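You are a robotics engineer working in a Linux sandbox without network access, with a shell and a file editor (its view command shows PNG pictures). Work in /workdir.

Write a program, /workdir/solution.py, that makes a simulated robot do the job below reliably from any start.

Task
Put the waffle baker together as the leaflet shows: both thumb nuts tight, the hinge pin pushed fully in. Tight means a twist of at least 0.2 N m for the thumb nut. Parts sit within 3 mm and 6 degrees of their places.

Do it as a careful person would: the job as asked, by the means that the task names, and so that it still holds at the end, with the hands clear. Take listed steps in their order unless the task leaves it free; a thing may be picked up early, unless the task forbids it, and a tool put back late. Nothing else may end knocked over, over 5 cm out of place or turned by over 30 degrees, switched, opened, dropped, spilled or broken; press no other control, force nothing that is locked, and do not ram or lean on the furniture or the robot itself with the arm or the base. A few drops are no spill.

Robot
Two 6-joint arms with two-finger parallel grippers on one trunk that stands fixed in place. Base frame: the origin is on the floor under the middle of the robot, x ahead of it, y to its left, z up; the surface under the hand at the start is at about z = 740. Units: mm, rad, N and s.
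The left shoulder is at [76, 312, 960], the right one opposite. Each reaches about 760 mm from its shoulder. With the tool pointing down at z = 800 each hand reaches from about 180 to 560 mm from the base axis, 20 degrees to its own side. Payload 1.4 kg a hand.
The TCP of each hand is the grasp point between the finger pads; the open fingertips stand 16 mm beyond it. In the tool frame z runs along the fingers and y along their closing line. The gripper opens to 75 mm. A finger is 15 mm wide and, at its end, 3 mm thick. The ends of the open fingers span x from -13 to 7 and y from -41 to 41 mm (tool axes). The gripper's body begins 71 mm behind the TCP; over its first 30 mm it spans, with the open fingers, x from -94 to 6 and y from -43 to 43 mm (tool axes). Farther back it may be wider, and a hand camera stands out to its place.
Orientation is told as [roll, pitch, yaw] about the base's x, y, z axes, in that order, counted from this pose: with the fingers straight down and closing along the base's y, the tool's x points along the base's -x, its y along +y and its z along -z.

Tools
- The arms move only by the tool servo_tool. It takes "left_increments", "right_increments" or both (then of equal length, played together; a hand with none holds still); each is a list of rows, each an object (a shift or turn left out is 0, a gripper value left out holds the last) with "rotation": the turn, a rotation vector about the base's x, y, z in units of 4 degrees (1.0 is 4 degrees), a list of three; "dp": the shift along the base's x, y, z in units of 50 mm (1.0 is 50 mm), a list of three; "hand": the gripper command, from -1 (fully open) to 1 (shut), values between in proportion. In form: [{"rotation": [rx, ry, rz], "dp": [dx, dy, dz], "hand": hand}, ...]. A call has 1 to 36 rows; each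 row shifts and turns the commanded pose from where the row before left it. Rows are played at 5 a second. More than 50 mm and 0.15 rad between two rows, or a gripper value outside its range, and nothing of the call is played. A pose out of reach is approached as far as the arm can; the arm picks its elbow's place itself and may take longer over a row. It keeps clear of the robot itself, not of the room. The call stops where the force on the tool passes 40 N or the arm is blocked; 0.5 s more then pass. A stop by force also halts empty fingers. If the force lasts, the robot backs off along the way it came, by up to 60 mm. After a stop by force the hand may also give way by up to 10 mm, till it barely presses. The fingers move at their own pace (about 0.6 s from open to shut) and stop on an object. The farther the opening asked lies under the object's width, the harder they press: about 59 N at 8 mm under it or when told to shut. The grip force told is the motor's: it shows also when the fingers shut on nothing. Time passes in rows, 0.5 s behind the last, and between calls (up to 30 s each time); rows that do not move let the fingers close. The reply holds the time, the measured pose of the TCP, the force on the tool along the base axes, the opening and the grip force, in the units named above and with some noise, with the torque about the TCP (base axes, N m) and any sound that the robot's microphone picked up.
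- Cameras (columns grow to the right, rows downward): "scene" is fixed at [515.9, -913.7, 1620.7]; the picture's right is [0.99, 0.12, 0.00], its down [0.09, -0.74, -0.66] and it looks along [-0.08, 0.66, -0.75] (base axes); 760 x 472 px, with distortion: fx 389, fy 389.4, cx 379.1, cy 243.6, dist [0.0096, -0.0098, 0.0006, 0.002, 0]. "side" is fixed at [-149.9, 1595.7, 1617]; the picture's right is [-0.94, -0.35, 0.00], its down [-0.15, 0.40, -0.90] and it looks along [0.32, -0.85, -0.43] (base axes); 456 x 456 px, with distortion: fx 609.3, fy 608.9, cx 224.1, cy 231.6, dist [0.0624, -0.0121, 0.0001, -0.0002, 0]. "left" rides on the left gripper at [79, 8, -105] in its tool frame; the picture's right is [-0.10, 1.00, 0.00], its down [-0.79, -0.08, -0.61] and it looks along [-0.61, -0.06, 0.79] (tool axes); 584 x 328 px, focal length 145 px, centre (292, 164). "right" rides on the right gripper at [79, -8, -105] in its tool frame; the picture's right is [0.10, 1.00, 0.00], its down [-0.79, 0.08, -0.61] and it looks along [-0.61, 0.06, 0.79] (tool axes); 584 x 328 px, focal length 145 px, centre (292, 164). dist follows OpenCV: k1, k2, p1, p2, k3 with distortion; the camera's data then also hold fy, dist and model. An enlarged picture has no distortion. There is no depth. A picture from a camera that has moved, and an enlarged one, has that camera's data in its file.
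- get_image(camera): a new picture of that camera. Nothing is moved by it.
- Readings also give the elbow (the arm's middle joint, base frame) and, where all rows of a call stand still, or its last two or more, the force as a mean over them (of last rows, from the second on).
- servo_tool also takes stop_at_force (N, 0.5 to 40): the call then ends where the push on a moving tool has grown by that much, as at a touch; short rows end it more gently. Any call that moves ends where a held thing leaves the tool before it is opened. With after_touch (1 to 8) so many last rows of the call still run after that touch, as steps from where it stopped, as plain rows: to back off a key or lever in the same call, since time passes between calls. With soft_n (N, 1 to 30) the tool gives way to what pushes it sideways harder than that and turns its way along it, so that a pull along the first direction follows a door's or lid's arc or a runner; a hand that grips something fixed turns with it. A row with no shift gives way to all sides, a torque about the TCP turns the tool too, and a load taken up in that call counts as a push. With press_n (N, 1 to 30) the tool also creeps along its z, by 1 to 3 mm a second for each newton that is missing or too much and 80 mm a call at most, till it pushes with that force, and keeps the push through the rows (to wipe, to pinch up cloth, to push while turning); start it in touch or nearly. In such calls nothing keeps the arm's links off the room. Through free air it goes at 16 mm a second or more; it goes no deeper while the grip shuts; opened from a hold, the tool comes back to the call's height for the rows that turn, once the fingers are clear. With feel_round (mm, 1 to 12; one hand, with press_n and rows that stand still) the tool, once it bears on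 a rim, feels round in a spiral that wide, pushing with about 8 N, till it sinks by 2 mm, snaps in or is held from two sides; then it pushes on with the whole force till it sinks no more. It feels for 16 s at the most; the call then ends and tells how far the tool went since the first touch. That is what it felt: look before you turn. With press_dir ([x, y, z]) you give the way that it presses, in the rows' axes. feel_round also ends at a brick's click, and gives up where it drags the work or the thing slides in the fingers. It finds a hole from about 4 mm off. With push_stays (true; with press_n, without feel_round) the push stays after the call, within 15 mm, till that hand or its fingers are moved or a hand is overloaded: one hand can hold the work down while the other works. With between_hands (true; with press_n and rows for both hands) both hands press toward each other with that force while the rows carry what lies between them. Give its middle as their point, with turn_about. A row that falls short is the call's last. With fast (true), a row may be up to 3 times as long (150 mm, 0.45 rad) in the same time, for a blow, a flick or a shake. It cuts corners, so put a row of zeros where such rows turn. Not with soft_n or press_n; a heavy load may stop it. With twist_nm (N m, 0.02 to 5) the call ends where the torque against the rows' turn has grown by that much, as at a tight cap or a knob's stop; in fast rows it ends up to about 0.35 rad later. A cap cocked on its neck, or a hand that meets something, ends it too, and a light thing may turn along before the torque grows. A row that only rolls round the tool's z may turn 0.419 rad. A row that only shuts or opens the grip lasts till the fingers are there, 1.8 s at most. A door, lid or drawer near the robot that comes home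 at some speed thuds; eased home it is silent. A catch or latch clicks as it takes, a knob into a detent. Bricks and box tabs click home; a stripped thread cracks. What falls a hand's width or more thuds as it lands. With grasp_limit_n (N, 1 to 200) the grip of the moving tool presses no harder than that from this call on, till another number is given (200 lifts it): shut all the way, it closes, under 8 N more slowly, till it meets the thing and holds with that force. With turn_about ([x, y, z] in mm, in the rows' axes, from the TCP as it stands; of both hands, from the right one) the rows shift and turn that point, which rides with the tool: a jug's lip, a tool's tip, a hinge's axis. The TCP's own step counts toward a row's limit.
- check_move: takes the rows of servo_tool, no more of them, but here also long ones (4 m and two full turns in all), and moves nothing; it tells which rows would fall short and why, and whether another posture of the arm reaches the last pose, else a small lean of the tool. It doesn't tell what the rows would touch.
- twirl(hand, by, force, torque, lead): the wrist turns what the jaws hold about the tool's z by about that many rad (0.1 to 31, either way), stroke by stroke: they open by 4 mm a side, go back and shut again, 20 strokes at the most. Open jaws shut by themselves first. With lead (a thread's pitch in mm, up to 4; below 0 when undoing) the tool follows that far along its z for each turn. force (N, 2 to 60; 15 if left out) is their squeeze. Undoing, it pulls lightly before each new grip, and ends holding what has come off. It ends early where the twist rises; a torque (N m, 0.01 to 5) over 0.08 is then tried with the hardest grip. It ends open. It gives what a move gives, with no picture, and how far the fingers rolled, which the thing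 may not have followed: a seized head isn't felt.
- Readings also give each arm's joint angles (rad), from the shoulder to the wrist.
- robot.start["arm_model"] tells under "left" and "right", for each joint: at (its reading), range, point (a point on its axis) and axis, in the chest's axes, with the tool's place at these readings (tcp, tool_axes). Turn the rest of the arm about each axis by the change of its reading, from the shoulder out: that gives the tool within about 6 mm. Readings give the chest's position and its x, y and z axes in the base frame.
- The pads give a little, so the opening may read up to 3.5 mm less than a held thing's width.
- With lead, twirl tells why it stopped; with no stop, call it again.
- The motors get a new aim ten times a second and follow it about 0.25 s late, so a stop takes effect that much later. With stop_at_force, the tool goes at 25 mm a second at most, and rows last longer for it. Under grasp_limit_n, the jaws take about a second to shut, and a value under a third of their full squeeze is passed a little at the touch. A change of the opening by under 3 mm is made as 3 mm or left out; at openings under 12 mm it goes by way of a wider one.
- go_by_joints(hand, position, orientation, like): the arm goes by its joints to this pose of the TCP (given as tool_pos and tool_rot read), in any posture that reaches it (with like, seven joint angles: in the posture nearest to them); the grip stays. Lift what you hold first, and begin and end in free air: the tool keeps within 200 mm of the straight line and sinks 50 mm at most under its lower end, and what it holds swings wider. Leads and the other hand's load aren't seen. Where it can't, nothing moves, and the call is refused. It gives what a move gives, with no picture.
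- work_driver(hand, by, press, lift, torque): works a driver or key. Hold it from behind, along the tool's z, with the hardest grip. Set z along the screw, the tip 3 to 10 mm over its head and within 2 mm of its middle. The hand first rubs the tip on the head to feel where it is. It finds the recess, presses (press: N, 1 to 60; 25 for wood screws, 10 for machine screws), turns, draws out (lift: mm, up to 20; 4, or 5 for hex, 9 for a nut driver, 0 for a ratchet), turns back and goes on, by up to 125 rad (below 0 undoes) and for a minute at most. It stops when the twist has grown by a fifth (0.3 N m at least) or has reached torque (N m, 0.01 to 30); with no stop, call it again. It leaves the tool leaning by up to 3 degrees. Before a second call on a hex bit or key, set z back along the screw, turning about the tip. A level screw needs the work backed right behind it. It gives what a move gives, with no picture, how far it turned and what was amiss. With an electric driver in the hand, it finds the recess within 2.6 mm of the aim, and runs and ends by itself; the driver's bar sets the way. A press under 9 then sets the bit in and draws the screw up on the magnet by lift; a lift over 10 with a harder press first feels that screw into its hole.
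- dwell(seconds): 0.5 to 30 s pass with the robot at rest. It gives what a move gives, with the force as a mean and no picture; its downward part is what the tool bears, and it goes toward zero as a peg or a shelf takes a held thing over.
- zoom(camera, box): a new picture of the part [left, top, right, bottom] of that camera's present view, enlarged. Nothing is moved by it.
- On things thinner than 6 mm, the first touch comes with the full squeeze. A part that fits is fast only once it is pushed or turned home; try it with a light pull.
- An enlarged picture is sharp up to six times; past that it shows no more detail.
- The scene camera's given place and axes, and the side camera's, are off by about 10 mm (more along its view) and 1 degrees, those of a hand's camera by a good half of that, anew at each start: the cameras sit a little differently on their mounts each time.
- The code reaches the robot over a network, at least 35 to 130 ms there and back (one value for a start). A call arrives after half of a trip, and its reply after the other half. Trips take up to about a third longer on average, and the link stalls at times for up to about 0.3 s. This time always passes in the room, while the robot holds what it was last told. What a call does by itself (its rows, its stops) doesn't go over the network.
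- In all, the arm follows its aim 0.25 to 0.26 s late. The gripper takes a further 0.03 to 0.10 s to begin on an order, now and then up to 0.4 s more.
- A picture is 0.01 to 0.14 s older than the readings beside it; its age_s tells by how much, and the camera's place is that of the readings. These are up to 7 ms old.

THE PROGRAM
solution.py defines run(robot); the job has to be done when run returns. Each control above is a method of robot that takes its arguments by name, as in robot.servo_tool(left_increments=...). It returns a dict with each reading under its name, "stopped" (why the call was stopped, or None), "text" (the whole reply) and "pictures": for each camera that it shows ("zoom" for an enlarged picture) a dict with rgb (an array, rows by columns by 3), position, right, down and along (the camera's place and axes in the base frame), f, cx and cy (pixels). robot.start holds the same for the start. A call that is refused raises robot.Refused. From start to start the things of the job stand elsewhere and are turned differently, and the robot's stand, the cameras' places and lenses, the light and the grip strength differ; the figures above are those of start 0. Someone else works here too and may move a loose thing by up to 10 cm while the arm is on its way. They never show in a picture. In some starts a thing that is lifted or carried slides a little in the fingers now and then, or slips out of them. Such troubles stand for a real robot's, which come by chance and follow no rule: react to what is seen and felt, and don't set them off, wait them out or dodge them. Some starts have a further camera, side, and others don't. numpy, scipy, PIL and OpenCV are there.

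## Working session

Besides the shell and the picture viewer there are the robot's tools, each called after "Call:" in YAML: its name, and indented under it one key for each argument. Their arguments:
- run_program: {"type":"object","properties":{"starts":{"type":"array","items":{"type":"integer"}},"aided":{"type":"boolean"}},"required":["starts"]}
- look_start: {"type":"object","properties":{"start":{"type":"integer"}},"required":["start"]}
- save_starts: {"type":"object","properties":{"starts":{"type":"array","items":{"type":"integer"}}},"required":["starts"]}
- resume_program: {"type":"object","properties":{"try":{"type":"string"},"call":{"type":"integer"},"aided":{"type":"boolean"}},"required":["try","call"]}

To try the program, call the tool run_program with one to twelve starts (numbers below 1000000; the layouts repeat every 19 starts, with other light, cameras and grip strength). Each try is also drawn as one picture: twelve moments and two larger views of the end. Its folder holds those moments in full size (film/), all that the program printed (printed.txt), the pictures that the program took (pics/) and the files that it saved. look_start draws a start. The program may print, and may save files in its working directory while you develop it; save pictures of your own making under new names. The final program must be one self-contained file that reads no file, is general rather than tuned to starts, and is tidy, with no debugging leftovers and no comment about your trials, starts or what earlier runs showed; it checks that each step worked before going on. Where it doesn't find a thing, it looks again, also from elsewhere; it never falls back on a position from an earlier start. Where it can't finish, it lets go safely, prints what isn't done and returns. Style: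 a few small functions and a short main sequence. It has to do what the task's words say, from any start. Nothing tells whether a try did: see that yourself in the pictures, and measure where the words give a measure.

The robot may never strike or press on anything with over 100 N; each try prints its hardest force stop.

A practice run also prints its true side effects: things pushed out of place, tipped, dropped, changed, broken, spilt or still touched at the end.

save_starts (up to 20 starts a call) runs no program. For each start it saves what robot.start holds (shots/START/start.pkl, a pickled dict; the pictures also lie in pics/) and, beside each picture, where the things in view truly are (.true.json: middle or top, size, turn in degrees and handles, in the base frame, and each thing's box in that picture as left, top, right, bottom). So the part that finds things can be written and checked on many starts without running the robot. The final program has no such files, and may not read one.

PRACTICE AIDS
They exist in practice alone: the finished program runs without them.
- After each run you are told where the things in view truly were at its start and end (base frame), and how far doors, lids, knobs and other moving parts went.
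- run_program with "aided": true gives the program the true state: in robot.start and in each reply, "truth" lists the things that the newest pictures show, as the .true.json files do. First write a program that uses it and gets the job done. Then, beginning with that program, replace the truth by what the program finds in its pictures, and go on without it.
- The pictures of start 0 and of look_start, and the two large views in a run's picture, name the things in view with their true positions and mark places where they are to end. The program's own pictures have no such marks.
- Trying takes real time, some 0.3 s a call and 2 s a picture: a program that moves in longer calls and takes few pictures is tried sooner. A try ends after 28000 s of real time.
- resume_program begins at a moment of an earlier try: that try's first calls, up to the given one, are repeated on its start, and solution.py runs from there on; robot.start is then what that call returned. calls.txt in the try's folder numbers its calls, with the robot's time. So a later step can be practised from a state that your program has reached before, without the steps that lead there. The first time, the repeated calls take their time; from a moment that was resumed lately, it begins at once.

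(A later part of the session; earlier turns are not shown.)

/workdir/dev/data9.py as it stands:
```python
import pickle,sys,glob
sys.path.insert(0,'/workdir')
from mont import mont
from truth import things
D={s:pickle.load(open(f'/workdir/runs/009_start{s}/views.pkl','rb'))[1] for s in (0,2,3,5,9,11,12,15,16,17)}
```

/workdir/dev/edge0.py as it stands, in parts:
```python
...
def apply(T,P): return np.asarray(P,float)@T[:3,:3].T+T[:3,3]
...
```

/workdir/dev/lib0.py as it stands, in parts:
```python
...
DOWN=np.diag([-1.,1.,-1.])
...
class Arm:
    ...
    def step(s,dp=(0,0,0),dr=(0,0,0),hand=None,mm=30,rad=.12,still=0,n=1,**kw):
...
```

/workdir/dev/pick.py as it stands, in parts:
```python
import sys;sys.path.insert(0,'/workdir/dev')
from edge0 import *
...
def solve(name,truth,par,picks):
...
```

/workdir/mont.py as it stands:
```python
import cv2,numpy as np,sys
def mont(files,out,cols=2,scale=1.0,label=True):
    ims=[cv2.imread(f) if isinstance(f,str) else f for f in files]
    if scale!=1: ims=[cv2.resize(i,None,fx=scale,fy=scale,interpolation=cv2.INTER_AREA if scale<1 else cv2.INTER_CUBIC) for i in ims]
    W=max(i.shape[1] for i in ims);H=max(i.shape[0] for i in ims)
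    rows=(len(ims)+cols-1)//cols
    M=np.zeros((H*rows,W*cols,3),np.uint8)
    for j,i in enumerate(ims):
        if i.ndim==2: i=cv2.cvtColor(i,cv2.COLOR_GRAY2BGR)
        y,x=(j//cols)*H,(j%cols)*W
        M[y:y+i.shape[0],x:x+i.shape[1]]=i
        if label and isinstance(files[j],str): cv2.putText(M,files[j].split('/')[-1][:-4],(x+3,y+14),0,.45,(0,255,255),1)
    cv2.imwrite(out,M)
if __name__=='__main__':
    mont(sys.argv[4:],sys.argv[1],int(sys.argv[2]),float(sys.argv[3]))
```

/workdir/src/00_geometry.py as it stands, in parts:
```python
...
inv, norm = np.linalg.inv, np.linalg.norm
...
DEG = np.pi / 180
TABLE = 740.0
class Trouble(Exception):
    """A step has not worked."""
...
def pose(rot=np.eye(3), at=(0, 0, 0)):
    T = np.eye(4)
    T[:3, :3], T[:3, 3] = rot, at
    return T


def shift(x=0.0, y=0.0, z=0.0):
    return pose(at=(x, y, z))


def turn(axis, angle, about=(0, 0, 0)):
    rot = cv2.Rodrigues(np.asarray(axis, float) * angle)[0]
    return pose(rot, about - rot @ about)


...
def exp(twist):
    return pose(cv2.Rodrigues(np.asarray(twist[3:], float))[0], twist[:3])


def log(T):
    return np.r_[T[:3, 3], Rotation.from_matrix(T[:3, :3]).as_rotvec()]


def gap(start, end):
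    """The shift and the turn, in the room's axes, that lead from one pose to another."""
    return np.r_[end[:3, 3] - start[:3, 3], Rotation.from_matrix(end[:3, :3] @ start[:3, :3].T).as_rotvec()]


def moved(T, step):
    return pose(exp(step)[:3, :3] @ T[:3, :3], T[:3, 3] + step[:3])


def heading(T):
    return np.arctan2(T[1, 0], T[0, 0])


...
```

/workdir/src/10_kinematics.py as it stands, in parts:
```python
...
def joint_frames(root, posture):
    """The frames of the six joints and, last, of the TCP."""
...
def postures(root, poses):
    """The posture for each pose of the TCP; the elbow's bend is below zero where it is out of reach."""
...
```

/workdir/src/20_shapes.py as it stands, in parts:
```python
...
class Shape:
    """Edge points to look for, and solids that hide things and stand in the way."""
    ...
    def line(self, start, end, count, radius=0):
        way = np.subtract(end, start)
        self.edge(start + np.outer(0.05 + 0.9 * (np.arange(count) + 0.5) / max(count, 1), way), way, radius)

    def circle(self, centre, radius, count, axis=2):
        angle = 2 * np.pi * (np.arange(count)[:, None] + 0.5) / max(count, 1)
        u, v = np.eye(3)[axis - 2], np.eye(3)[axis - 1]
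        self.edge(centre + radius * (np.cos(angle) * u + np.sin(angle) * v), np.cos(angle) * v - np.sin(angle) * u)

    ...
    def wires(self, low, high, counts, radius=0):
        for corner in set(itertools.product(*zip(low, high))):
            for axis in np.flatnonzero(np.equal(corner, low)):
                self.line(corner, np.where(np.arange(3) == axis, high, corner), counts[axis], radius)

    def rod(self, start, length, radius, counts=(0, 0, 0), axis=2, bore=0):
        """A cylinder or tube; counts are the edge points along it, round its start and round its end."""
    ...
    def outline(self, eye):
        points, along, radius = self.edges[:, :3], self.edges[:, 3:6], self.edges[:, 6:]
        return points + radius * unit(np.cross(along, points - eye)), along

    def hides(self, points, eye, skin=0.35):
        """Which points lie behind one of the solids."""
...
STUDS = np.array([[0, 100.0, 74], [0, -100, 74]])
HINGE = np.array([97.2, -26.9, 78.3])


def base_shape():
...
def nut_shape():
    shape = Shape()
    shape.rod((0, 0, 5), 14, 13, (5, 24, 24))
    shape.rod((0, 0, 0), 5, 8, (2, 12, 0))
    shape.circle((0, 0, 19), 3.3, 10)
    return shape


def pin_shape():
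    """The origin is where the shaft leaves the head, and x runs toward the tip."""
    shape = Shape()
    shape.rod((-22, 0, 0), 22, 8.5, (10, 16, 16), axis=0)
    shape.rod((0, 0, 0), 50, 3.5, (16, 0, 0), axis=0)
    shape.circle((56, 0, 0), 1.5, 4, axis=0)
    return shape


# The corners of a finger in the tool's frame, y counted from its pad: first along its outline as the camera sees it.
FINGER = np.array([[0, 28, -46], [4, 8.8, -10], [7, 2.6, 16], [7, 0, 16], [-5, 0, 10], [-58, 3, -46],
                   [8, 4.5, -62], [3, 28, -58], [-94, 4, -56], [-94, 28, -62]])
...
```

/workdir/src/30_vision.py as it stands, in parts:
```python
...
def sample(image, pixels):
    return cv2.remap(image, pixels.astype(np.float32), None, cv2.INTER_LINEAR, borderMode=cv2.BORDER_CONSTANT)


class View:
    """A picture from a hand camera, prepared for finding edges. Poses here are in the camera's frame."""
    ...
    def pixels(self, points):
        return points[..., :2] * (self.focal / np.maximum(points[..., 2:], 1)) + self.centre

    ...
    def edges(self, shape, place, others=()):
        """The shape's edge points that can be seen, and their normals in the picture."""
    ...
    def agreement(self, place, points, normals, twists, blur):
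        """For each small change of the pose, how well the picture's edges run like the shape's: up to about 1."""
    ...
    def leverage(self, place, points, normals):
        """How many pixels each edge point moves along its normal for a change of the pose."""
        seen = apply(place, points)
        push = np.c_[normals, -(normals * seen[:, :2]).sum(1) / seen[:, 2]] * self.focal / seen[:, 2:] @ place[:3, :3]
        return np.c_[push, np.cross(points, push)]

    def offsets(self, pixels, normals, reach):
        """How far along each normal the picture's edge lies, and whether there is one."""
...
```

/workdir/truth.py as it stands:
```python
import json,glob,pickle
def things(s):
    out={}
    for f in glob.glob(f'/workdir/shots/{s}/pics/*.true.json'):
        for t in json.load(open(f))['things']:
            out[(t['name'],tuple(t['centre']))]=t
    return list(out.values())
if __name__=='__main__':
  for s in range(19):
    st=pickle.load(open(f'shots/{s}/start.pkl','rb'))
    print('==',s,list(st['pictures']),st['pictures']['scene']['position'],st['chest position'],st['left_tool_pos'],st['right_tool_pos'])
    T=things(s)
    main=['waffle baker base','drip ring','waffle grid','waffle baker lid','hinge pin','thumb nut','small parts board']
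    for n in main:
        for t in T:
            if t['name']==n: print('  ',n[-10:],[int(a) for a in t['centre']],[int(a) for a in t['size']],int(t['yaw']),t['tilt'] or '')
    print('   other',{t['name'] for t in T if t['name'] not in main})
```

View /workdir/v/a.png

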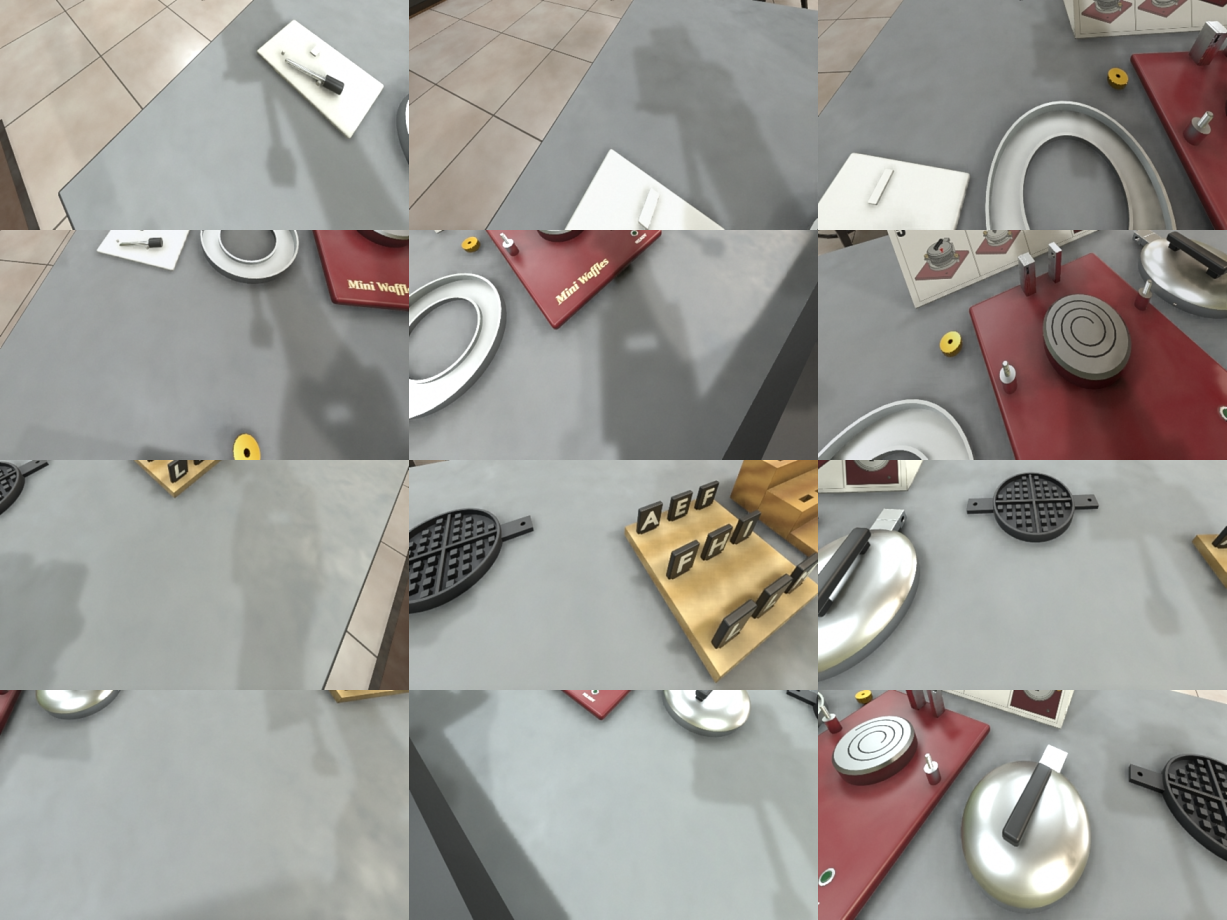

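```bash
cd /workdir && cat > dev/load.py <<'EOF'
import glob,sys,pickle,time
sys.path.insert(0,'/workdir');sys.path.insert(0,'/workdir/dev')
for _f in sorted(glob.glob('/workdir/src/*.py')): exec(compile(open(_f).read(),_f,'exec'))
from mont import mont
from truth import things
np.set_printoptions(precision=2,suppress=True,linewidth=170)
def camT(pic):
    U,_,Vt=np.linalg.svd(np.c_[pic['right'],pic['down'],pic['along']]);return pose(U@Vt,pic['position'])
def draw(view,shape,place,others=(),img=None,col=(0,255,0)):
    P,n=view.edges(shape,place,others)
    im=np.ascontiguousarray(view.rgb[:,:,::-1]) if img is None else img
    for p in view.pixels(apply(place,P)): cv2.circle(im,tuple(np.round(p*16).astype(int)),14,col,-1,cv2.LINE_AA,4)
    return im
def shapefit(build,par,views,places,args=None,fixed=(),spreads=None,guesses=None,reaches=(5,4,3,3,2.5,2,2,2),lam=.3):
    """joint fit of shape parameters and poses"""
    par=dict(par);keys=[k for k in par if k not in fixed];places=list(places);K=len(keys)
    for R in reaches:
        H=np.eye(K)*lam;b=np.zeros(K);back=[];res=[]
        for i,(v,T) in enumerate(zip(views,places)):
            a=(args[i],) if args else ()
            sh=build(par,*a);eye=inv(T)[:3,3];Pall=sh.outline(eye)[0];P,n=v.edges(sh,T)
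            idx=[np.flatnonzero((Pall==p).all(1))[0] for p in P]
            d,ok=v.offsets(v.pixels(apply(T,P)),n,R);J=v.leverage(T,P,n)
            Jp=np.array([((build({**par,k:par[k]+.01},*a).outline(eye)[0][idx]-P)*J[:,:3]).sum(1)/.01 for k in keys]).T
            w=ok/(1+(d/(R*.6))**2)**2;res+=list(d[ok])
            S=inv(spreads[i]) if spreads else np.diag([.01]*3+[30]*3);t=log(inv(guesses[i])@T) if guesses else np.zeros(6)
            A=inv(J.T@(J*w[:,None])+S);B=J.T@(Jp*w[:,None]);g=J.T@(w*d)-S@t
            H+=Jp.T@(Jp*w[:,None])-B.T@A@B;b+=Jp.T@(w*d)-B.T@A@g;back.append((A,B,g))
        x=np.linalg.solve(H,b)
        for k,e in zip(keys,x): par[k]+=e
        places=[T@exp(A@(g-B@x)) for T,(A,B,g) in zip(places,back)]
    print({k:round(float(v),2) for k,v in par.items()},'res',np.median(np.abs(res)).round(2),'sd',np.sqrt(np.diag(inv(H))))
    return par,places
EOF
sed -i 's/for corner in set(itertools.product(\*zip(low, high))):/for corner in sorted(set(itertools.product(*zip(low, high)))):/' src/20_shapes.py
cat > dev/fit9.py <<'EOF'
from load import *
from data9 import D
def view(o,mask=True):
    return View(o['pic'],inv(camT(o['pic']))@pose(o['R'],o['p']) if mask else None,o['w'])
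def nut(p):
    s=Shape();s.rod((0,0,p['z0']),19-p['z0'],p['r'],(5,24,0));s.circle((0,0,19),p['rt'],24);s.rod((0,0,p['zb']),p['z0']-p['zb'],p['rb'],(2,12,0));s.circle((0,0,19),p['rh'],10);return s
def pin(p):
    s=Shape();s.rod((-p['lh'],0,0),p['lh'],p['r'],(10,0,0),axis=0);s.circle((0,0,0),p['r1'],16,0);s.circle((-p['lh'],0,0),p['r2'],16,0)
    s.rod((0,0,0),p['ls'],p['rs'],(16,0,0),axis=0);s.line((51,0,0),(53,0,0),2,p['rm']);s.circle((p['lt'],0,0),p['rt'],6,0);return s
for kind,sh,build,par,fx,out in(('thumb nut',nut_shape(),nut,dict(z0=5,r=13,rt=13,zb=0,rb=8,rh=3.3),('r',),'a'),('hinge pin',pin_shape(),pin,dict(lh=22,r=8.5,r1=8.5,r2=8.5,ls=46,rs=3.5,rm=3,lt=56,rt=1.7),('ls','lt'),'b')):
    V=[];P=[];G=[];S=[];Q=[];t0=time.time()
    for s in D:
        for o in D[s]:
            if o['kind']!=kind: continue
            t=o['at'];v=view(o);W=shift(*t['centre'])@turn(Z,t['yaw']*DEG)
            W=W@shift(z=-9.5) if kind=='thumb nut' else W@turn(Z,np.pi)@turn(Y,5*DEG)@shift(-17)
            g=inv(camT(o['pic']))@W;sp=np.diag([12.**2]*3+[(4*DEG)**2]*3)
            q,T,C=fit(v,sh,g,sp);Q.append(q)
            if q>.45: V.append(v);P.append(T);G.append(g);S.append(sp)
    print(np.array(Q),(time.time()-t0)/len(Q))
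    par,P=shapefit(build,par,V,P,fixed=fx,spreads=S,guesses=G)
    ims=[]
    for v,T in list(zip(V,P))[1:13]:
        c=v.pixels(apply(T,[0,0,10] if out=='a' else [17,0,0]));k=(130,130) if out=='a' else (260,220)
        ims.append(cv2.getRectSubPix(draw(v,build(par),T),k,tuple(np.round(c))))
    mont(ims[:8],f'/workdir/v/{out}.png',8 if out=='a' else 4)
a,b=cv2.imread('/workdir/v/a.png'),cv2.imread('/workdir/v/b.png');cv2.imwrite('/workdir/v/a.png',np.r_[a,b])
EOF
cd dev && python3 fit9.py
```

```text
[0.6  0.49 0.57 0.46 0.43 0.55 0.5  0.6  0.53 0.49 0.48 0.57 0.51 0.57 0.51 0.49 0.52 0.55 0.49 0.52 0.47 0.51 0.49 0.55 0.48 0.57 0.49 0.48 0.48 0.55 0.5  0.49 0.49
 0.54 0.47 0.56 0.47 0.52 0.49] 0.06849233309427898
{'z0': 6.4, 'r': 13.0, 'rt': 12.8, 'zb': 0.47, 'rb': 7.88, 'rh': 3.09} res 0.27 sd [0.04 0.02 0.12 0.11 0.02]
[0.5  0.47 0.55 0.36 0.49 0.51 0.57 0.56 0.47 0.44 0.42 0.41 0.19 0.16 0.51 0.48 0.44 0.49 0.54 0.49] 0.05118249654769898
{'lh': 21.58, 'r': 8.59, 'r1': 8.52, 'r2': 8.6, 'ls': 46.0, 'rs': 3.48, 'rm': 3.24, 'lt': 56.0, 'rt': 1.85} res 0.36 sd [0.1  0.03 0.07 0.07 0.02 0.07 0.09]
```

View /workdir/v/a.png

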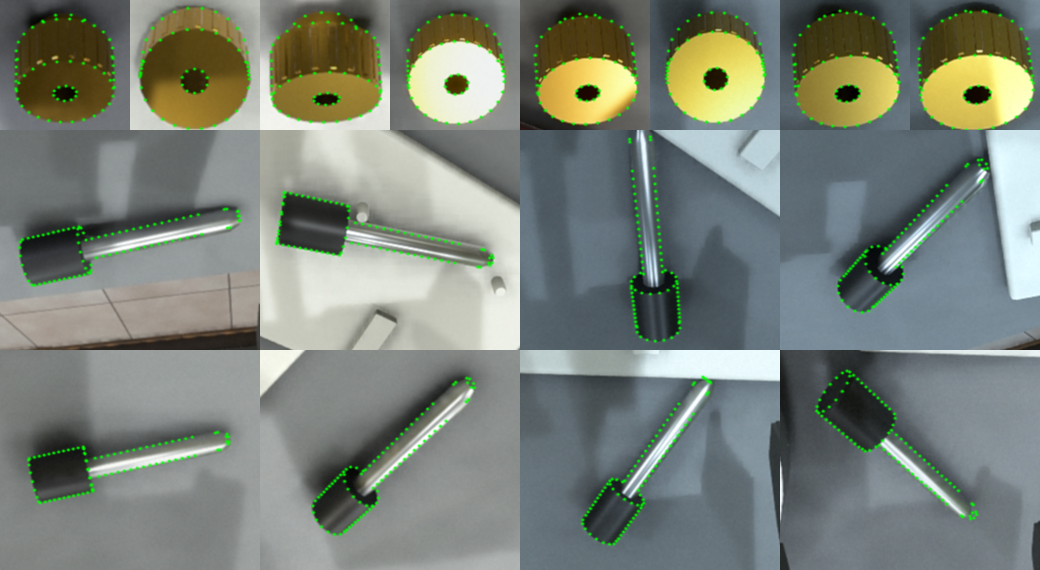

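```bash
cd /workdir && python3 - <<'EOF'
s=open('src/20_shapes.py').read()
s=s.replace("""    shape.rod((0, 0, 5), 14, 13, (5, 24, 24))
    shape.rod((0, 0, 0), 5, 8, (2, 12, 0))
    shape.circle((0, 0, 19), 3.3, 10)""","""    shape.rod((0, 0, 6.3), 12.7, 12.9, (5, 24, 24))
    shape.rod((0, 0, 0), 6.3, 7.9, (2, 12, 0))
    shape.circle((0, 0, 19), 3.1, 10)""")
s=s.replace("""    shape.rod((0, 0, 0), 50, 3.5, (16, 0, 0), axis=0)
    shape.circle((56, 0, 0), 1.5, 4, axis=0)""","""    shape.rod((0, 0, 0), 51, 3.5, (14, 0, 0), axis=0)
    shape.circle((56, 0, 0), 1.8, 6, axis=0)""").replace("shape.rod((-22, 0, 0), 22, 8.5, (10, 16, 16), axis=0)","shape.rod((-21.7, 0, 0), 21.7, 8.55, (10, 20, 20), axis=0)")
open('src/20_shapes.py','w').write(s)
EOF
cat > dev/fit9f.py <<'EOF'
from load import *
from data9 import D
# outline polyline of one finger; the x of outer points is tied to the straight +x face
def pts(p): return np.array([[p['fx'],p['fy'],-46],[p['gx'],p['gy'],-28],[p['ex'],p['ey'],-10],[p['hx'],p['hy'],3],[7,p['ay'],16],[7,p['a0'],16],[p['bx'],p['by'],p['bz']],[p['cx'],p['cy'],-46]])
def build(p,w):
    s=Shape()
    for k in(1,-1):
        c=(pts(p)+[0,w/2,0])*[1,k,1]
        for i,n in enumerate((6,6,6,6,2,4,12)): s.line(c[i],c[i+1],n)
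    return s
par=dict(fx=0,fy=28,gx=2,gy=18,ex=4,ey=8.8,hx=5.5,hy=5.5,ay=2.6,a0=0,bx=-5,by=0,bz=10,cx=-58,cy=3)
V=[];P=[];G=[];S=[];Q=[];A=[]
for s in D:
    for o in D[s]:
        if o['kind']!='fing': continue
        v=View(o['pic'],None,0);g=inv(camT(o['pic']))@pose(o['R'],o['p'])
        sp=np.diag([4.**2]*3+[(.6*DEG)**2]*3)
        q,T,C=fit(v,build(par,o['w']),g,sp);Q.append(q)
        V.append(v);P.append(T);G.append(g);S.append(sp);A.append(o['w'])
print(np.array(Q))
par,P=shapefit(build,par,V,P,A,spreads=S,guesses=G,reaches=(4,3,3,2,2,2),lam=1)
E=np.array([log(inv(g)@T) for g,T in zip(G,P)])*[1,1,1,57,57,57]
print(E[:8]);print('mean',E.mean(0),'sd',E.std(0),'pair diff',(E[::2]-E[1::2]).mean(0),(E[::2]-E[1::2]).std(0))
mont([draw(V[i],build(par,A[i]),P[i]) for i in (0,3)],'/workdir/v/a.png',2)
EOF
cd dev && python3 fit9f.py
```

```text
[0.6  0.56 0.38 0.32 0.54 0.6  0.57 0.62 0.52 0.52 0.46 0.51 0.6  0.64 0.58 0.57 0.57 0.59 0.42 0.46 0.46 0.45 0.43 0.41 0.51 0.49 0.45 0.45 0.48 0.48 0.45 0.47 0.48
 0.46 0.52 0.56 0.51 0.47 0.47 0.42]
{'fx': 4.27, 'fy': 23.15, 'gx': 4.75, 'gy': 15.07, 'ex': 4.95, 'ey': 7.38, 'hx': 5.5, 'hy': 4.81, 'ay': 1.13, 'a0': 0.09, 'bx': -7.71, 'by': -0.64, 'bz': 12.33, 'cx': -61.15, 'cy': 2.84} res 0.14 sd [0.37 0.38 0.31 0.32 0.17 0.18 0.27 0.22 0.13 0.11 0.34 0.13 0.41 0.62 0.15]
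[[-0.76 -1.67 -5.69  0.09  0.22 -0.01]
 [-0.08 -1.7  -6.87 -0.11  0.5  -0.08]
 [ 0.51  2.66  3.45  0.13 -0.04  0.5 ]
 [ 1.65  2.65  2.08  0.09  0.36  0.24]
 [-2.06  1.03 -3.07  0.16 -0.42 -0.05]
 [-1.73  1.27 -3.99  0.28 -0.14  0.04]
 [ 0.69 -1.53 -6.32  0.09  0.02 -0.07]
 [ 1.12 -1.92 -7.11  0.02  0.25 -0.31]]
mean [ 0.84  0.85 -0.67 -0.04  0.   -0.01] sd [4.72 3.34 5.21 0.28 0.34 0.23] pair diff [-0.45  0.02  0.95  0.02 -0.25  0.01] [0.31 0.2  0.41 0.1  0.11 0.13]
```

View /workdir/v/a.png

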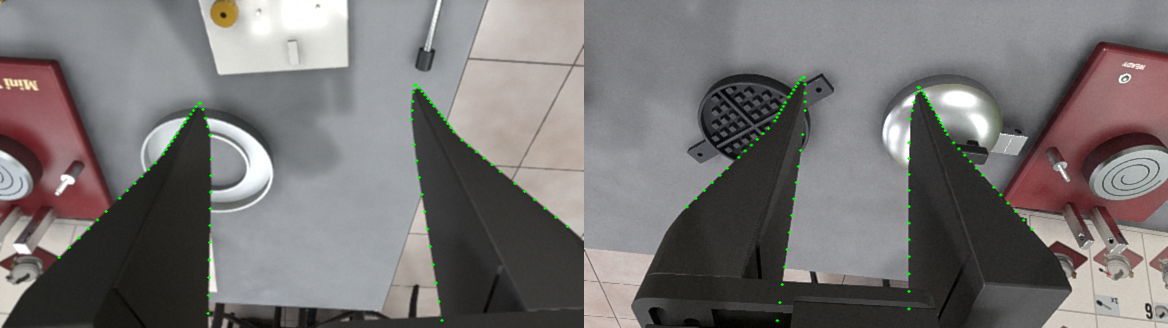

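```bash
cd /workdir && python3 - <<'EOF'
s=open('dev/load.py').read()
a=s.index('def shapefit')
s=s[:a]+'''def shapefit(build,par,views,places,args=None,fixed=(),spreads=None,guesses=None,reaches=(5,4,3,3,2.5,2,2,2),lam=.3,per=1):
    """joint fit of shape parameters and poses; `per` consecutive views share a pose"""
    par=dict(par);keys=[k for k in par if k not in fixed];places=[places[i//per*per] for i in range(len(places))];K=len(keys)
    for R in reaches:
        H=np.eye(K)*lam;b=np.zeros(K);back=[];res=[]
        for i0 in range(0,len(views),per):
            T=places[i0];S=inv(spreads[i0]) if spreads else np.diag([.01]*3+[30]*3);t=log(inv(guesses[i0])@T) if guesses else np.zeros(6)
            A=S.copy();B=0;g=-S@t
            for i in range(i0,i0+per):
                v=views[i];a=(args[i],) if args else ()
                sh=build(par,*a);eye=inv(T)[:3,3];Pall=sh.outline(eye)[0];P,n=v.edges(sh,T)
                idx=[np.flatnonzero((Pall==p).all(1))[0] for p in P]
                d,ok=v.offsets(v.pixels(apply(T,P)),n,R);J=v.leverage(T,P,n)
                Jp=np.array([((build({**par,k:par[k]+.01},*a).outline(eye)[0][idx]-P)*J[:,:3]).sum(1)/.01 for k in keys]).T
                w=ok/(1+(d/(R*.6))**2)**2;res+=list(d[ok])
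                A+=J.T@(J*w[:,None]);B=B+J.T@(Jp*w[:,None]);g=g+J.T@(w*d);H+=Jp.T@(Jp*w[:,None]);b+=Jp.T@(w*d)
            A=inv(A);H-=B.T@A@B;b-=B.T@A@g;back+=[(A,B,g)]*per
        x=np.linalg.solve(H,b)
        for k,e in zip(keys,x): par[k]+=e
        places=[T@exp(A@(g-B@x)) for T,(A,B,g) in zip(places,back)]
    print({k:round(float(v),2) for k,v in par.items()},'res',np.median(np.abs(res)).round(2),'sd',np.sqrt(np.diag(inv(H))))
    return par,places
'''
open('dev/load.py','w').write(s)
s=open('dev/fit9f.py').read().replace("reaches=(4,3,3,2,2,2),lam=1","reaches=(4,3,3,3,2,2,2,2,2),lam=1,per=2,fixed=('fx','gx','ex','hx')").replace("fx=0,fy=28,gx=2,gy=18,ex=4,ey=8.8","fx=3,fy=24,gx=4,gy=16,ex=5,ey=7.8").replace("print(np.array(Q))","").replace("print(E[:8]);","")
s+='''
E=np.array([log(inv(g)@fit(v,build(par,w),g,sp)[1]) for v,g,w in zip(V,G,A)])*[1,1,1,57,57,57]
print('mean',E.mean(0),'sd',E.std(0),'pair diff',(E[::2]-E[1::2]).mean(0),(E[::2]-E[1::2]).std(0))
'''
open('dev/fit9f.py','w').write(s)
EOF
cd dev && python3 fit9f.py
```

```text
{'fx': 3.0, 'fy': 23.89, 'gx': 4.0, 'gy': 15.45, 'ex': 5.0, 'ey': 7.16, 'hx': 5.5, 'hy': 4.74, 'ay': 1.09, 'a0': 0.05, 'bx': -8.48, 'by': -0.35, 'bz': 14.17, 'cx': -63.22, 'cy': 3.0} res 0.25 sd [0.12 0.09 0.06 0.05 0.07 0.06 0.29 0.07 0.34 0.54 0.1 ]
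mean [ 0.98  0.85 -0.87 -0.06 -0.52 -0.03] sd [4.74 3.34 5.28 0.27 0.33 0.28] pair diff [-0.01 -0.   -0.07 -0.01  0.02 -0.  ] [0.11 0.19 0.12 0.05 0.03 0.06]
mean [ 1.05  0.85 -0.88 -0.05 -0.4  -0.01] sd [4.71 3.34 5.17 0.25 0.38 0.21] pair diff [-0.33  0.02  0.46  0.02 -0.48  0.01] [0.32 0.19 0.43 0.11 0.09 0.11]
```

```bash
cd /workdir && python3 - <<'EOF'
s=open('src/20_shapes.py').read()
s=s.replace("[[0, 28, -46], [4, 8.8, -10], [7, 2.6, 16], [7, 0, 16], [-5, 0, 10], [-58, 3, -46],","[[3, 23.9, -46], [5, 7.2, -10], [7, 1.1, 16], [7, 0, 16], [-8.5, -0.3, 14.2], [-63, 3, -46],")
s=s.replace('''    """The origin is where the shaft leaves the head, and x runs toward the tip."""
    shape = Shape()
    shape.rod((-21.7, 0, 0), 21.7, 8.55, (10, 20, 20), axis=0)
    shape.rod((0, 0, 0), 51, 3.5, (14, 0, 0), axis=0)
    shape.circle((56, 0, 0), 1.8, 6, axis=0)''','''    """The origin is in the middle of the head, and x runs toward the tip."""
    shape = Shape()
    shape.rod((-10.8, 0, 0), 21.8, 8.55, (10, 20, 20), axis=0)
    shape.rod((11, 0, 0), 51, 3.5, (14, 0, 0), axis=0)
    shape.circle(PIN_TIP, 1.8, 6, axis=0)''').replace("HINGE = np.array([97.2, -26.9, 78.3])\n","HINGE = np.array([97.2, -26.9, 78.3])\nPIN_TIP = np.array([67.0, 0, 0])\n")
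open('src/20_shapes.py','w').write(s)
EOF
cat > src/40_belief.py <<'EOF'


# ---------------------------------------------------------------- what is known

SEEN = 0.27  # the quality of a fit from which on it is believed


def doubt(mm, degrees):
    return np.r_[np.broadcast_to(mm, 3), np.broadcast_to(degrees, 3) * DEG]


class Belief:
    """A Kalman filter over the errors of the arms and the poses of the parts."""

    def __init__(self):
        self.mean, self.cov = np.zeros(0), np.zeros((0, 0))

    def add(self, sigma):
        self.mean, self.cov = np.pad(self.mean, (0, 6)), np.pad(self.cov, (0, 6))
        slots = slice(len(self.mean) - 6, len(self.mean))
        self.fade(slots, 0, sigma)
        return slots

    def fade(self, slots, kept, sigma):
        self.mean[slots] *= kept
        self.cov[slots] *= kept
        self.cov[:, slots] *= kept
        self.cov[slots, slots] += np.diag(np.square(sigma))

    def slopes(self, predict):
        back, rows = inv(predict()), []
        for i in range(len(self.mean)):
            self.mean[i] += 1e-5
            change = back @ predict()
            self.mean[i] -= 1e-5
            rows.append(change[(0, 1, 2, 2, 0, 1), (3, 3, 3, 1, 2, 0)] / 1e-5)
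        return np.transpose(rows)

    def spread(self, predict):
        slopes = self.slopes(predict)
        return slopes @ self.cov @ slopes.T

    def learn(self, predict, place, left):
        """Takes in that the predicted pose has turned out to be this place, with this covariance."""
        slopes, before = self.slopes(predict), self.mean.copy()
        spread = slopes @ self.cov @ slopes.T
        gain = self.cov @ slopes.T @ inv(spread)
        for _ in range(3):
            self.mean[:] = before + gain @ (log(inv(predict()) @ place) + slopes @ (self.mean - before))
        self.cov -= gain @ (spread - left) @ gain.T
        self.cov = (self.cov + self.cov.T) / 2


class Part:
    def __init__(self, belief, name, shape):
        self.belief, self.name, self.shape = belief, name, shape
        self.slots = belief.add(np.ones(6))
        self.anchor = self.holder = None

    @property
    def pose(self):
        own = self.anchor @ exp(self.belief.mean[self.slots])
        return self.holder.tool @ own if self.holder else own

    def expect(self, place, sigma, holder=None):
        """Starts afresh from a guess; in a hand, the part goes with it from now on."""
        self.anchor, self.holder = inv(holder.tool) @ place if holder else place, holder
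        self.belief.fade(self.slots, 0, sigma)

    def loosen(self, sigma):
        self.belief.fade(self.slots, 1, sigma)
EOF
cat > src/50_arm.py <<'EOF'


# ---------------------------------------------------------------- an arm and its camera

JOINT_ERROR = np.array([1.5, 1.5, 1.5, 2.5, 2.5, 2.5]) * DEG
JOINT_DRIFT = np.array([0.15, 0.2, 0.2, 0.3, 0.3, 0.3]) * DEG


def camera_pose(picture):
    left, _, right = np.linalg.svd(np.c_[picture['right'], picture['down'], picture['along']])
    return pose(left @ right, picture['position'])


class Arm:
    """Moves are asked for in true poses; reading and aim are in the motors' terms, which are some degrees off."""

    def __init__(self, robot, belief, side):
        self.robot, self.belief, self.side = robot, belief, side
        self.sign = 1 if side == 'left' else -1
        self.root = robot.start['chest position'] + np.array([60.0, 300 * self.sign, 0])
        self.offsets, self.drift, self.lens = (belief.add(s) for s in (JOINT_ERROR, JOINT_DRIFT, doubt(5, 0.6)))
        self.read(robot.start)
        self.aim, self.sag, self.looked_from = self.reading, np.zeros(6), self.posture
        self.mount = inv(self.reading) @ camera_pose(robot.start['pictures'][side])
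        self.wide = robot.start['pictures'][side]

    def read(self, reply):
        angles, at = reply[self.side + '_tool_rot'], reply[self.side + '_tool_pos']
        self.reading = pose(Rotation.from_euler('xyz', angles).as_matrix(), at) @ DOWN
        self.posture = postures(self.root, self.reading)
        self.width, self.force = reply[self.side + '_width'], np.array(reply[self.side + '_wrist_force'])
        self.torque = np.array(reply[self.side + '_torque'])

    @property
    def errors(self):
        return self.belief.mean[self.offsets] + self.belief.mean[self.drift]

    @property
    def tool(self):
        return joint_frames(self.root, self.posture + self.errors)[-1]

    @property
    def camera(self):
        return self.tool @ self.mount @ exp(self.belief.mean[self.lens])

    def snap(self, points, masked=True):
        """An enlarged picture that frames these points."""
        size = np.array(self.wide['rgb'].shape[1::-1], float)
        seen = apply(inv(self.camera), points)
        pixels = np.clip(seen[:, :2] / np.maximum(seen[:, 2:], 1) * self.wide['f'] + size / 2, 0, size)
        half = size / 2 * np.clip((np.ptp(pixels, axis=0) / size).max(), 1 / 6, 0.99)
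        middle = np.clip((pixels.min(0) + pixels.max(0)) / 2, half + 0.01, size - half - 0.01)
        picture = self.robot.zoom(camera=self.side, box=np.r_[middle - half, middle + half].tolist())['pictures']['zoom']
        self.reading = camera_pose(picture) @ inv(self.mount)
        self.posture = postures(self.root, self.reading)
        self.unsettle(np.sqrt(norm(self.posture - self.looked_from)) / 2)
        self.looked_from = self.posture
        return View(picture, inv(self.camera) @ self.tool if masked else None, self.width)

    def unsettle(self, amount):
        """The changing part of the joints' error is forgotten as the posture or the load changes."""
        self.belief.fade(self.drift, np.exp(-amount), JOINT_DRIFT * np.sqrt(1 - np.exp(-2 * amount)))

    def wanted(self, tool):
        """What the motors read when the tool is truly there."""
        return joint_frames(self.root, postures(self.root, tool) - self.errors)[-1]

    def play(self, path, width=None, **options):
        """One row for each pose. Gives the reason of a stop, or None."""
        for first in range(0, len(path), 36):
            rows = []
            for tool in path[first:first + 36]:
                aim = moved(self.wanted(tool), self.sag)
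                step, self.aim = gap(self.aim, aim), aim
                rows.append({'dp': (step[:3] / 50).tolist(), 'rotation': (step[3:] / (4 * DEG)).tolist()})
            if width is not None:
                rows[0]['hand'] = 1 - 2 * width / 75
            if self.send(rows, **options):
                return self.reply['stopped']

    def send(self, rows, **options):
        self.reply = self.robot.servo_tool(**{self.side + '_increments': rows}, **options)
        self.read(self.reply)
        if self.reply['stopped']:
            self.aim = moved(self.reading, self.sag)
        return self.reply['stopped']

    def grip(self, width, **options):
        self.send([{'hand': 1 - 2 * width / 75}, {}], **options)

    def glide(self, *targets, pace=12, **options):
        """Straight moves from the present aim, at this many mm a row."""
        last = joint_frames(self.root, postures(self.root, moved(self.aim, -self.sag)) + self.errors)[-1]
        path = []
        for start, end in zip((last, *targets), targets):
            way = gap(start, end)
            count = int(max(norm(way[:3]), 250 * norm(way[3:])) / pace) + 1
            path += [moved(start, way * (i + 1) / count) for i in range(count)]
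        return self.play(path, **options)

    def settle(self, target, pace=12, within=0.7):
        """Goes to a pose in free air, and makes up for what the soft joints leave."""
        for _ in range(4):
            if self.glide(target, pace=pace):
                raise Trouble(f'the {self.side} hand has met something')
            left = gap(self.reading, self.wanted(target))
            if max(norm(left[:3]), 100 * norm(left[3:])) < within:
                break
            self.sag = np.clip(self.sag + 0.8 * left, -doubt(15, 5), doubt(15, 5))
EOF
cat > src/60_looking.py <<'EOF'


# ---------------------------------------------------------------- looking for the parts

def resting(x, y, yaw, name):
    """The pose of a part that lies on the table."""
    place = shift(x, y, TABLE) @ turn(Z, yaw)
    return place @ shift(z=9.5) @ turn(Y, 5 * DEG) if name == 'pin' else place


def best_shifts(view, camera, part, places, reach, others):
    """Slides the part over the table round each of the places. Gives (agreement, pose) for each, the best first."""
    steps = np.arange(-reach, reach + 1, 2.5 if part.name in ('nut', 'pin') else 4)
    shifts, found = np.array([(x, y, 0) for x in steps for y in steps]), []
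    for place in places:
        points, normals = view.edges(part.shape, inv(camera) @ place, others)
        share = min(len(points) / (0.4 * len(part.shape.edges)), 1)
        if share > 0.5:
            some = slice(None, None, len(points) // 160 + 1)
            merit = view.agreement(inv(camera) @ place, points[some], normals[some],
                                   np.c_[shifts @ place[:3, :3], 0 * shifts], 1.5 if part.name in ('nut', 'pin') else 3)
            found.append((merit.max() * np.sqrt(share), shift(*shifts[merit.argmax()]) @ place))
    return sorted(found, key=lambda entry: -entry[0])


def has_colour(view, place, name):
    """The small parts have few edges, so their colour has to be right as well."""
    def colours(points):
        return sample(view.rgb, view.pixels(apply(place, points))[None])[0] + 1.0

    around = np.array([(np.cos(a), np.sin(a), 0) for a in np.arange(12) * np.pi / 6])
    if name == 'nut':
        red, green, blue = colours(np.r_[10 * around + 9 * Z, 8 * around + 19 * Z]).T
        return np.mean(((blue < 0.72 * green) & (green > 0.55 * red)) | (green > 245)) > 0.6 and (blue < 0.72 * green).any()
    if name == 'pin':
        return np.median(colours(5 * around)) < 0.8 * np.median(colours(25 * around))
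    return True


def candidates(view, camera, spread, part, cells, others=()):
    """Where in these cells of the table the part may lie: (quality, pose in the camera's frame), the best first."""
    yaws = np.arange(0, 360, 45 if part.name == 'pin' else 360) * DEG
    peaks, found = [], []
    for _, place in best_shifts(view, camera, part, [resting(*cell, yaw, part.name) for cell in cells for yaw in yaws], 30, ()):
        if len(peaks) < 4 and all(norm(place[:2, 3] - peak) > 20 for peak in peaks):
            peaks.append(place[:2, 3])
    for peak in peaks:
        yaws = np.arange(0, 360, 360 if part.name in ('nut', 'ring') else 6) * DEG
        for _, place in best_shifts(view, camera, part, [resting(*peak, yaw, part.name) for yaw in yaws], 8, ())[:3]:
            guess = inv(camera) @ place
            quality, seen, _ = fit(view, part.shape, guess, spread(place), others)
            if has_colour(view, seen, part.name):
                found.append((quality, place))
    return sorted(found, key=lambda entry: -entry[0])
EOF
cat > dev/search9.py <<'EOF'
from load import *
from data9 import D
names={'waffle baker base':'base','drip ring':'ring','waffle grid':'grid','waffle baker lid':'lid','hinge pin':'pin','thumb nut':'nut'}
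def truepose(t):
    n=names[t['name']];W=shift(*t['centre'])@turn(Z,t['yaw']*DEG)
    return {'base':W@turn(Z,np.pi/2)@shift(16,0,-44.5),'ring':W@shift(z=-10),'grid':W@turn(Z,np.pi/2)@shift(z=-9),'lid':W@turn(Z,np.pi/2)@shift(-16,0,-30.5),'nut':W@shift(z=-9.5),'pin':W@turn(Z,np.pi)@turn(Y,5*DEG)@shift(-28)}[n]
if __name__=='__main__':
  B=Belief();parts={n:Part(B,n,globals()[n+'_shape']()) for n in names.values()}
  tm={n:0 for n in parts};TR={n:[] for n in parts};FA={n:[] for n in parts};cnt=0
  for s in [int(a) for a in sys.argv[1:]]:
    tr=[(names[t['name']],truepose(t)) for t in things(s) if t['name'] in names]
    for j,o in enumerate(D[s]):
        if o['kind']!='scan': continue
        cam=camT(o['pic']);v=View(o['pic'],inv(cam)@pose(o['R'],o['p']),o['w']);cnt+=1
        cells=np.array([(x,y,750) for x in range(150,760,60) for y in range(-750,751,60)])
        c=apply(inv(cam),cells);uv=v.pixels(c);m=30*v.focal/c[:,2:]
        cells=cells[((uv>-m)&(uv<np.array([584,328])+m)).all(1)&(c[:,2]>50)][:,:2]
        for n,p in parts.items():
            if (n in('lid','grid'))!=(o['side']=='right') and n!='base': continue
            t0=time.time();f=candidates(v,cam,lambda T:np.diag(doubt((5,5,10),(3,3,4))**2),p,cells);tm[n]+=time.time()-t0
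            good=set()
            for k,T in tr:
                if k!=n: continue
                sh=len(v.edges(p.shape,inv(cam)@T)[0])/max(1,(~p.shape.hides(p.shape.outline((inv(T)@cam)[:3,3])[0],(inv(T)@cam)[:3,3])).sum())
                per={'grid':np.pi,'ring':.01,'nut':.01}.get(n,2*np.pi)
                ok=[i for i,(q,P) in enumerate(f) if norm(P[:2,3]-T[:2,3])<50 and abs((heading(P)-heading(T)+per/2)%per-per/2)<.25]
                good|=set(ok)
                if sh>.6: TR[n].append((round(f[ok[0]][0],2) if ok else 0,s,j,round(sh,1),bool(ok) and ok[0]==0))
            FA[n]+=[(round(q,2),s,j) for i,(q,P) in enumerate(f) if i not in good][:1]
  for n in parts: print(n,'%.2fs'%(tm[n]/cnt*(1 if n=='base' else 2)),'n',len(TR[n]),'med',np.median([a[0] for a in TR[n]]),'notfirst',sum(not a[4] for a in TR[n]),'\n  worst true',[tuple(map(float,a[:4])) for a in sorted(TR[n])[:5]],'\n  best false',[tuple(map(float,a)) for a in sorted(FA[n])[::-1][:5]])
EOF
cd dev && export OMP_NUM_THREADS=1 OPENBLAS_NUM_THREADS=1 && (timeout 560 python3 search9.py 0 2 3 5 9 > /tmp/o1 2>&1 & timeout 560 python3 search9.py 11 12 15 16 17 > /tmp/o2 2>&1; wait; cat /tmp/o1 /tmp/o2)
```

```text
base 0.92s n 9 med 0.52 notfirst 0 
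  worst true [(0.48, 0.0, 7.0, 0.8), (0.49, 0.0, 21.0, 0.8), (0.49, 5.0, 21.0, 0.8), (0.51, 2.0, 20.0, 0.8), (0.52, 9.0, 21.0, 0.8)] 
  best false [(0.48, 5.0, 7.0), (0.46, 2.0, 20.0), (0.45, 9.0, 18.0), (0.43, 3.0, 4.0), (0.41, 5.0, 2.0)]
ring 0.21s n 7 med 0.51 notfirst 0 
  worst true [(0.47, 3.0, 5.0, 1.0), (0.48, 5.0, 7.0, 1.0), (0.5, 9.0, 7.0, 0.9), (0.51, 0.0, 4.0, 1.0), (0.51, 0.0, 6.0, 0.8)] 
  best false [(0.31, 9.0, 7.0), (0.25, 5.0, 4.0), (0.25, 2.0, 7.0), (0.24, 5.0, 7.0), (0.18, 0.0, 6.0)]
grid 0.69s n 10 med 0.56 notfirst 0 
  worst true [(0.48, 9.0, 16.0, 0.7), (0.52, 2.0, 17.0, 1.0), (0.54, 0.0, 18.0, 0.9), (0.55, 0.0, 16.0, 0.9), (0.56, 2.0, 16.0, 0.7)] 
  best false [(0.49, 9.0, 17.0), (0.49, 0.0, 18.0), (0.43, 5.0, 16.0), (0.35, 3.0, 16.0), (0.21, 3.0, 18.0)]
lid 0.67s n 10 med 0.43 notfirst 4 
  worst true [(0.0, 0.0, 18.0, 0.9), (0.0, 0.0, 20.0, 0.9), (0.0, 0.0, 21.0, 0.7), (0.0, 2.0, 17.0, 0.7), (0.42, 3.0, 19.0, 0.6)] 
  best false [(0.51, 5.0, 18.0), (0.5, 5.0, 19.0), (0.46, 2.0, 17.0), (0.37, 9.0, 17.0), (0.37, 3.0, 18.0)]
pin 0.83s n 12 med 0.37 notfirst 5 
  worst true [(0.0, 0.0, 5.0, 1.0), (0.0, 2.0, 5.0, 1.0), (0.0, 3.0, 2.0, 1.0), (0.0, 3.0, 4.0, 1.0), (0.0, 9.0, 4.0, 1.0)] 
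  best false [(0.51, 0.0, 4.0), (0.43, 5.0, 7.0), (0.42, 0.0, 5.0), (0.38, 9.0, 5.0), (0.38, 2.0, 5.0)]
nut 0.11s n 19 med 0.57 notfirst 6 
  worst true [(0.0, 5.0, 5.0, 0.8), (0.47, 9.0, 7.0, 1.0), (0.49, 3.0, 4.0, 1.0), (0.51, 2.0, 4.0, 1.0), (0.53, 3.0, 6.0, 0.8)] 
  best false []
base 0.91s n 11 med 0.55 notfirst 0 
  worst true [(0.45, 15.0, 7.0, 0.8), (0.49, 17.0, 21.0, 0.8), (0.5, 11.0, 7.0, 0.8), (0.52, 11.0, 21.0, 0.8), (0.52, 16.0, 4.0, 0.6)] 
  best false [(0.46, 15.0, 21.0), (0.44, 15.0, 2.0), (0.43, 11.0, 21.0), (0.41, 11.0, 3.0), (0.39, 16.0, 18.0)]
ring 0.21s n 11 med 0.54 notfirst 0 
  worst true [(0.37, 15.0, 4.0, 0.8), (0.46, 15.0, 6.0, 0.9), (0.48, 11.0, 5.0, 0.9), (0.48, 12.0, 6.0, 0.6), (0.52, 15.0, 7.0, 0.8)] 
  best false [(0.27, 16.0, 7.0), (0.25, 15.0, 5.0), (0.23, 16.0, 4.0), (0.23, 15.0, 7.0), (0.22, 12.0, 7.0)]
grid 0.71s n 11 med 0.57 notfirst 0 
  worst true [(0.46, 15.0, 19.0, 0.8), (0.52, 11.0, 19.0, 0.7), (0.54, 12.0, 18.0, 1.0), (0.54, 17.0, 16.0, 0.9), (0.57, 12.0, 16.0, 0.9)] 
  best false [(0.47, 12.0, 18.0), (0.45, 16.0, 17.0), (0.43, 17.0, 16.0), (0.43, 16.0, 18.0), (0.43, 15.0, 16.0)]
lid 0.69s n 14 med 0.45499999999999996 notfirst 4 
  worst true [(0.0, 11.0, 21.0, 0.7), (0.0, 12.0, 21.0, 0.9), (0.28, 11.0, 18.0, 0.7), (0.32, 12.0, 20.0, 0.6), (0.42, 12.0, 18.0, 1.0)] 
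  best false [(0.49, 17.0, 21.0), (0.41, 15.0, 21.0), (0.4, 15.0, 18.0), (0.4, 12.0, 21.0), (0.37, 16.0, 21.0)]
pin 0.83s n 10 med 0.0 notfirst 7 
  worst true [(0.0, 11.0, 5.0, 1.0), (0.0, 12.0, 3.0, 1.0), (0.0, 12.0, 4.0, 1.0), (0.0, 15.0, 4.0, 1.0), (0.0, 16.0, 2.0, 1.0)] 
  best false [(0.44, 15.0, 3.0), (0.41, 15.0, 7.0), (0.39, 15.0, 5.0), (0.35, 16.0, 4.0), (0.35, 15.0, 4.0)]
nut 0.11s n 21 med 0.56 notfirst 6 
  worst true [(0.0, 11.0, 2.0, 1.0), (0.0, 11.0, 5.0, 1.0), (0.0, 17.0, 2.0, 1.0), (0.0, 17.0, 6.0, 0.8), (0.48, 15.0, 3.0, 1.0)] 
  best false []
```

```bash
cd /workdir/dev && cat > show9.py <<'EOF'
from search9 import *
B=Belief();ims=[]
for a in sys.argv[1:]:
    n,s,j=a.split(',');o=D[int(s)][int(j)];p=Part(B,n,globals()[n+'_shape']())
    cam=camT(o['pic']);v=View(o['pic'],inv(cam)@pose(o['R'],o['p']),o['w'])
    cells=np.array([(x,y,750) for x in range(150,760,60) for y in range(-750,751,60)])
    c=apply(inv(cam),cells);uv=v.pixels(c);m=30*v.focal/c[:,2:]
    cells=cells[((uv>-m)&(uv<np.array([584,328])+m)).all(1)&(c[:,2]>50)][:,:2]
    sp=np.diag(doubt((5,5,10),(3,3,4))**2);f=candidates(v,cam,lambda T:sp,p,cells);im=None
    for t in things(int(s)):
        if names.get(t['name'])==n: im=draw(v,p.shape,inv(cam)@truepose(t),img=im,col=(255,0,0))
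    if f: im=draw(v,p.shape,fit(v,p.shape,inv(cam)@f[0][1],sp)[1],img=im)
    cv2.putText(im,a+str([round(float(q),2) for q,_ in f[:4]]),(5,20),0,.6,(0,255,255),2);ims.append(im)
mont(ims,'/workdir/v/a.png',3,.7)
EOF
python3 show9.py pin,0,5 pin,0,4 pin,3,2 pin,5,7 lid,0,18 lid,5,18 base,5,7 base,3,4 nut,11,2
```

```text
(no output)
```

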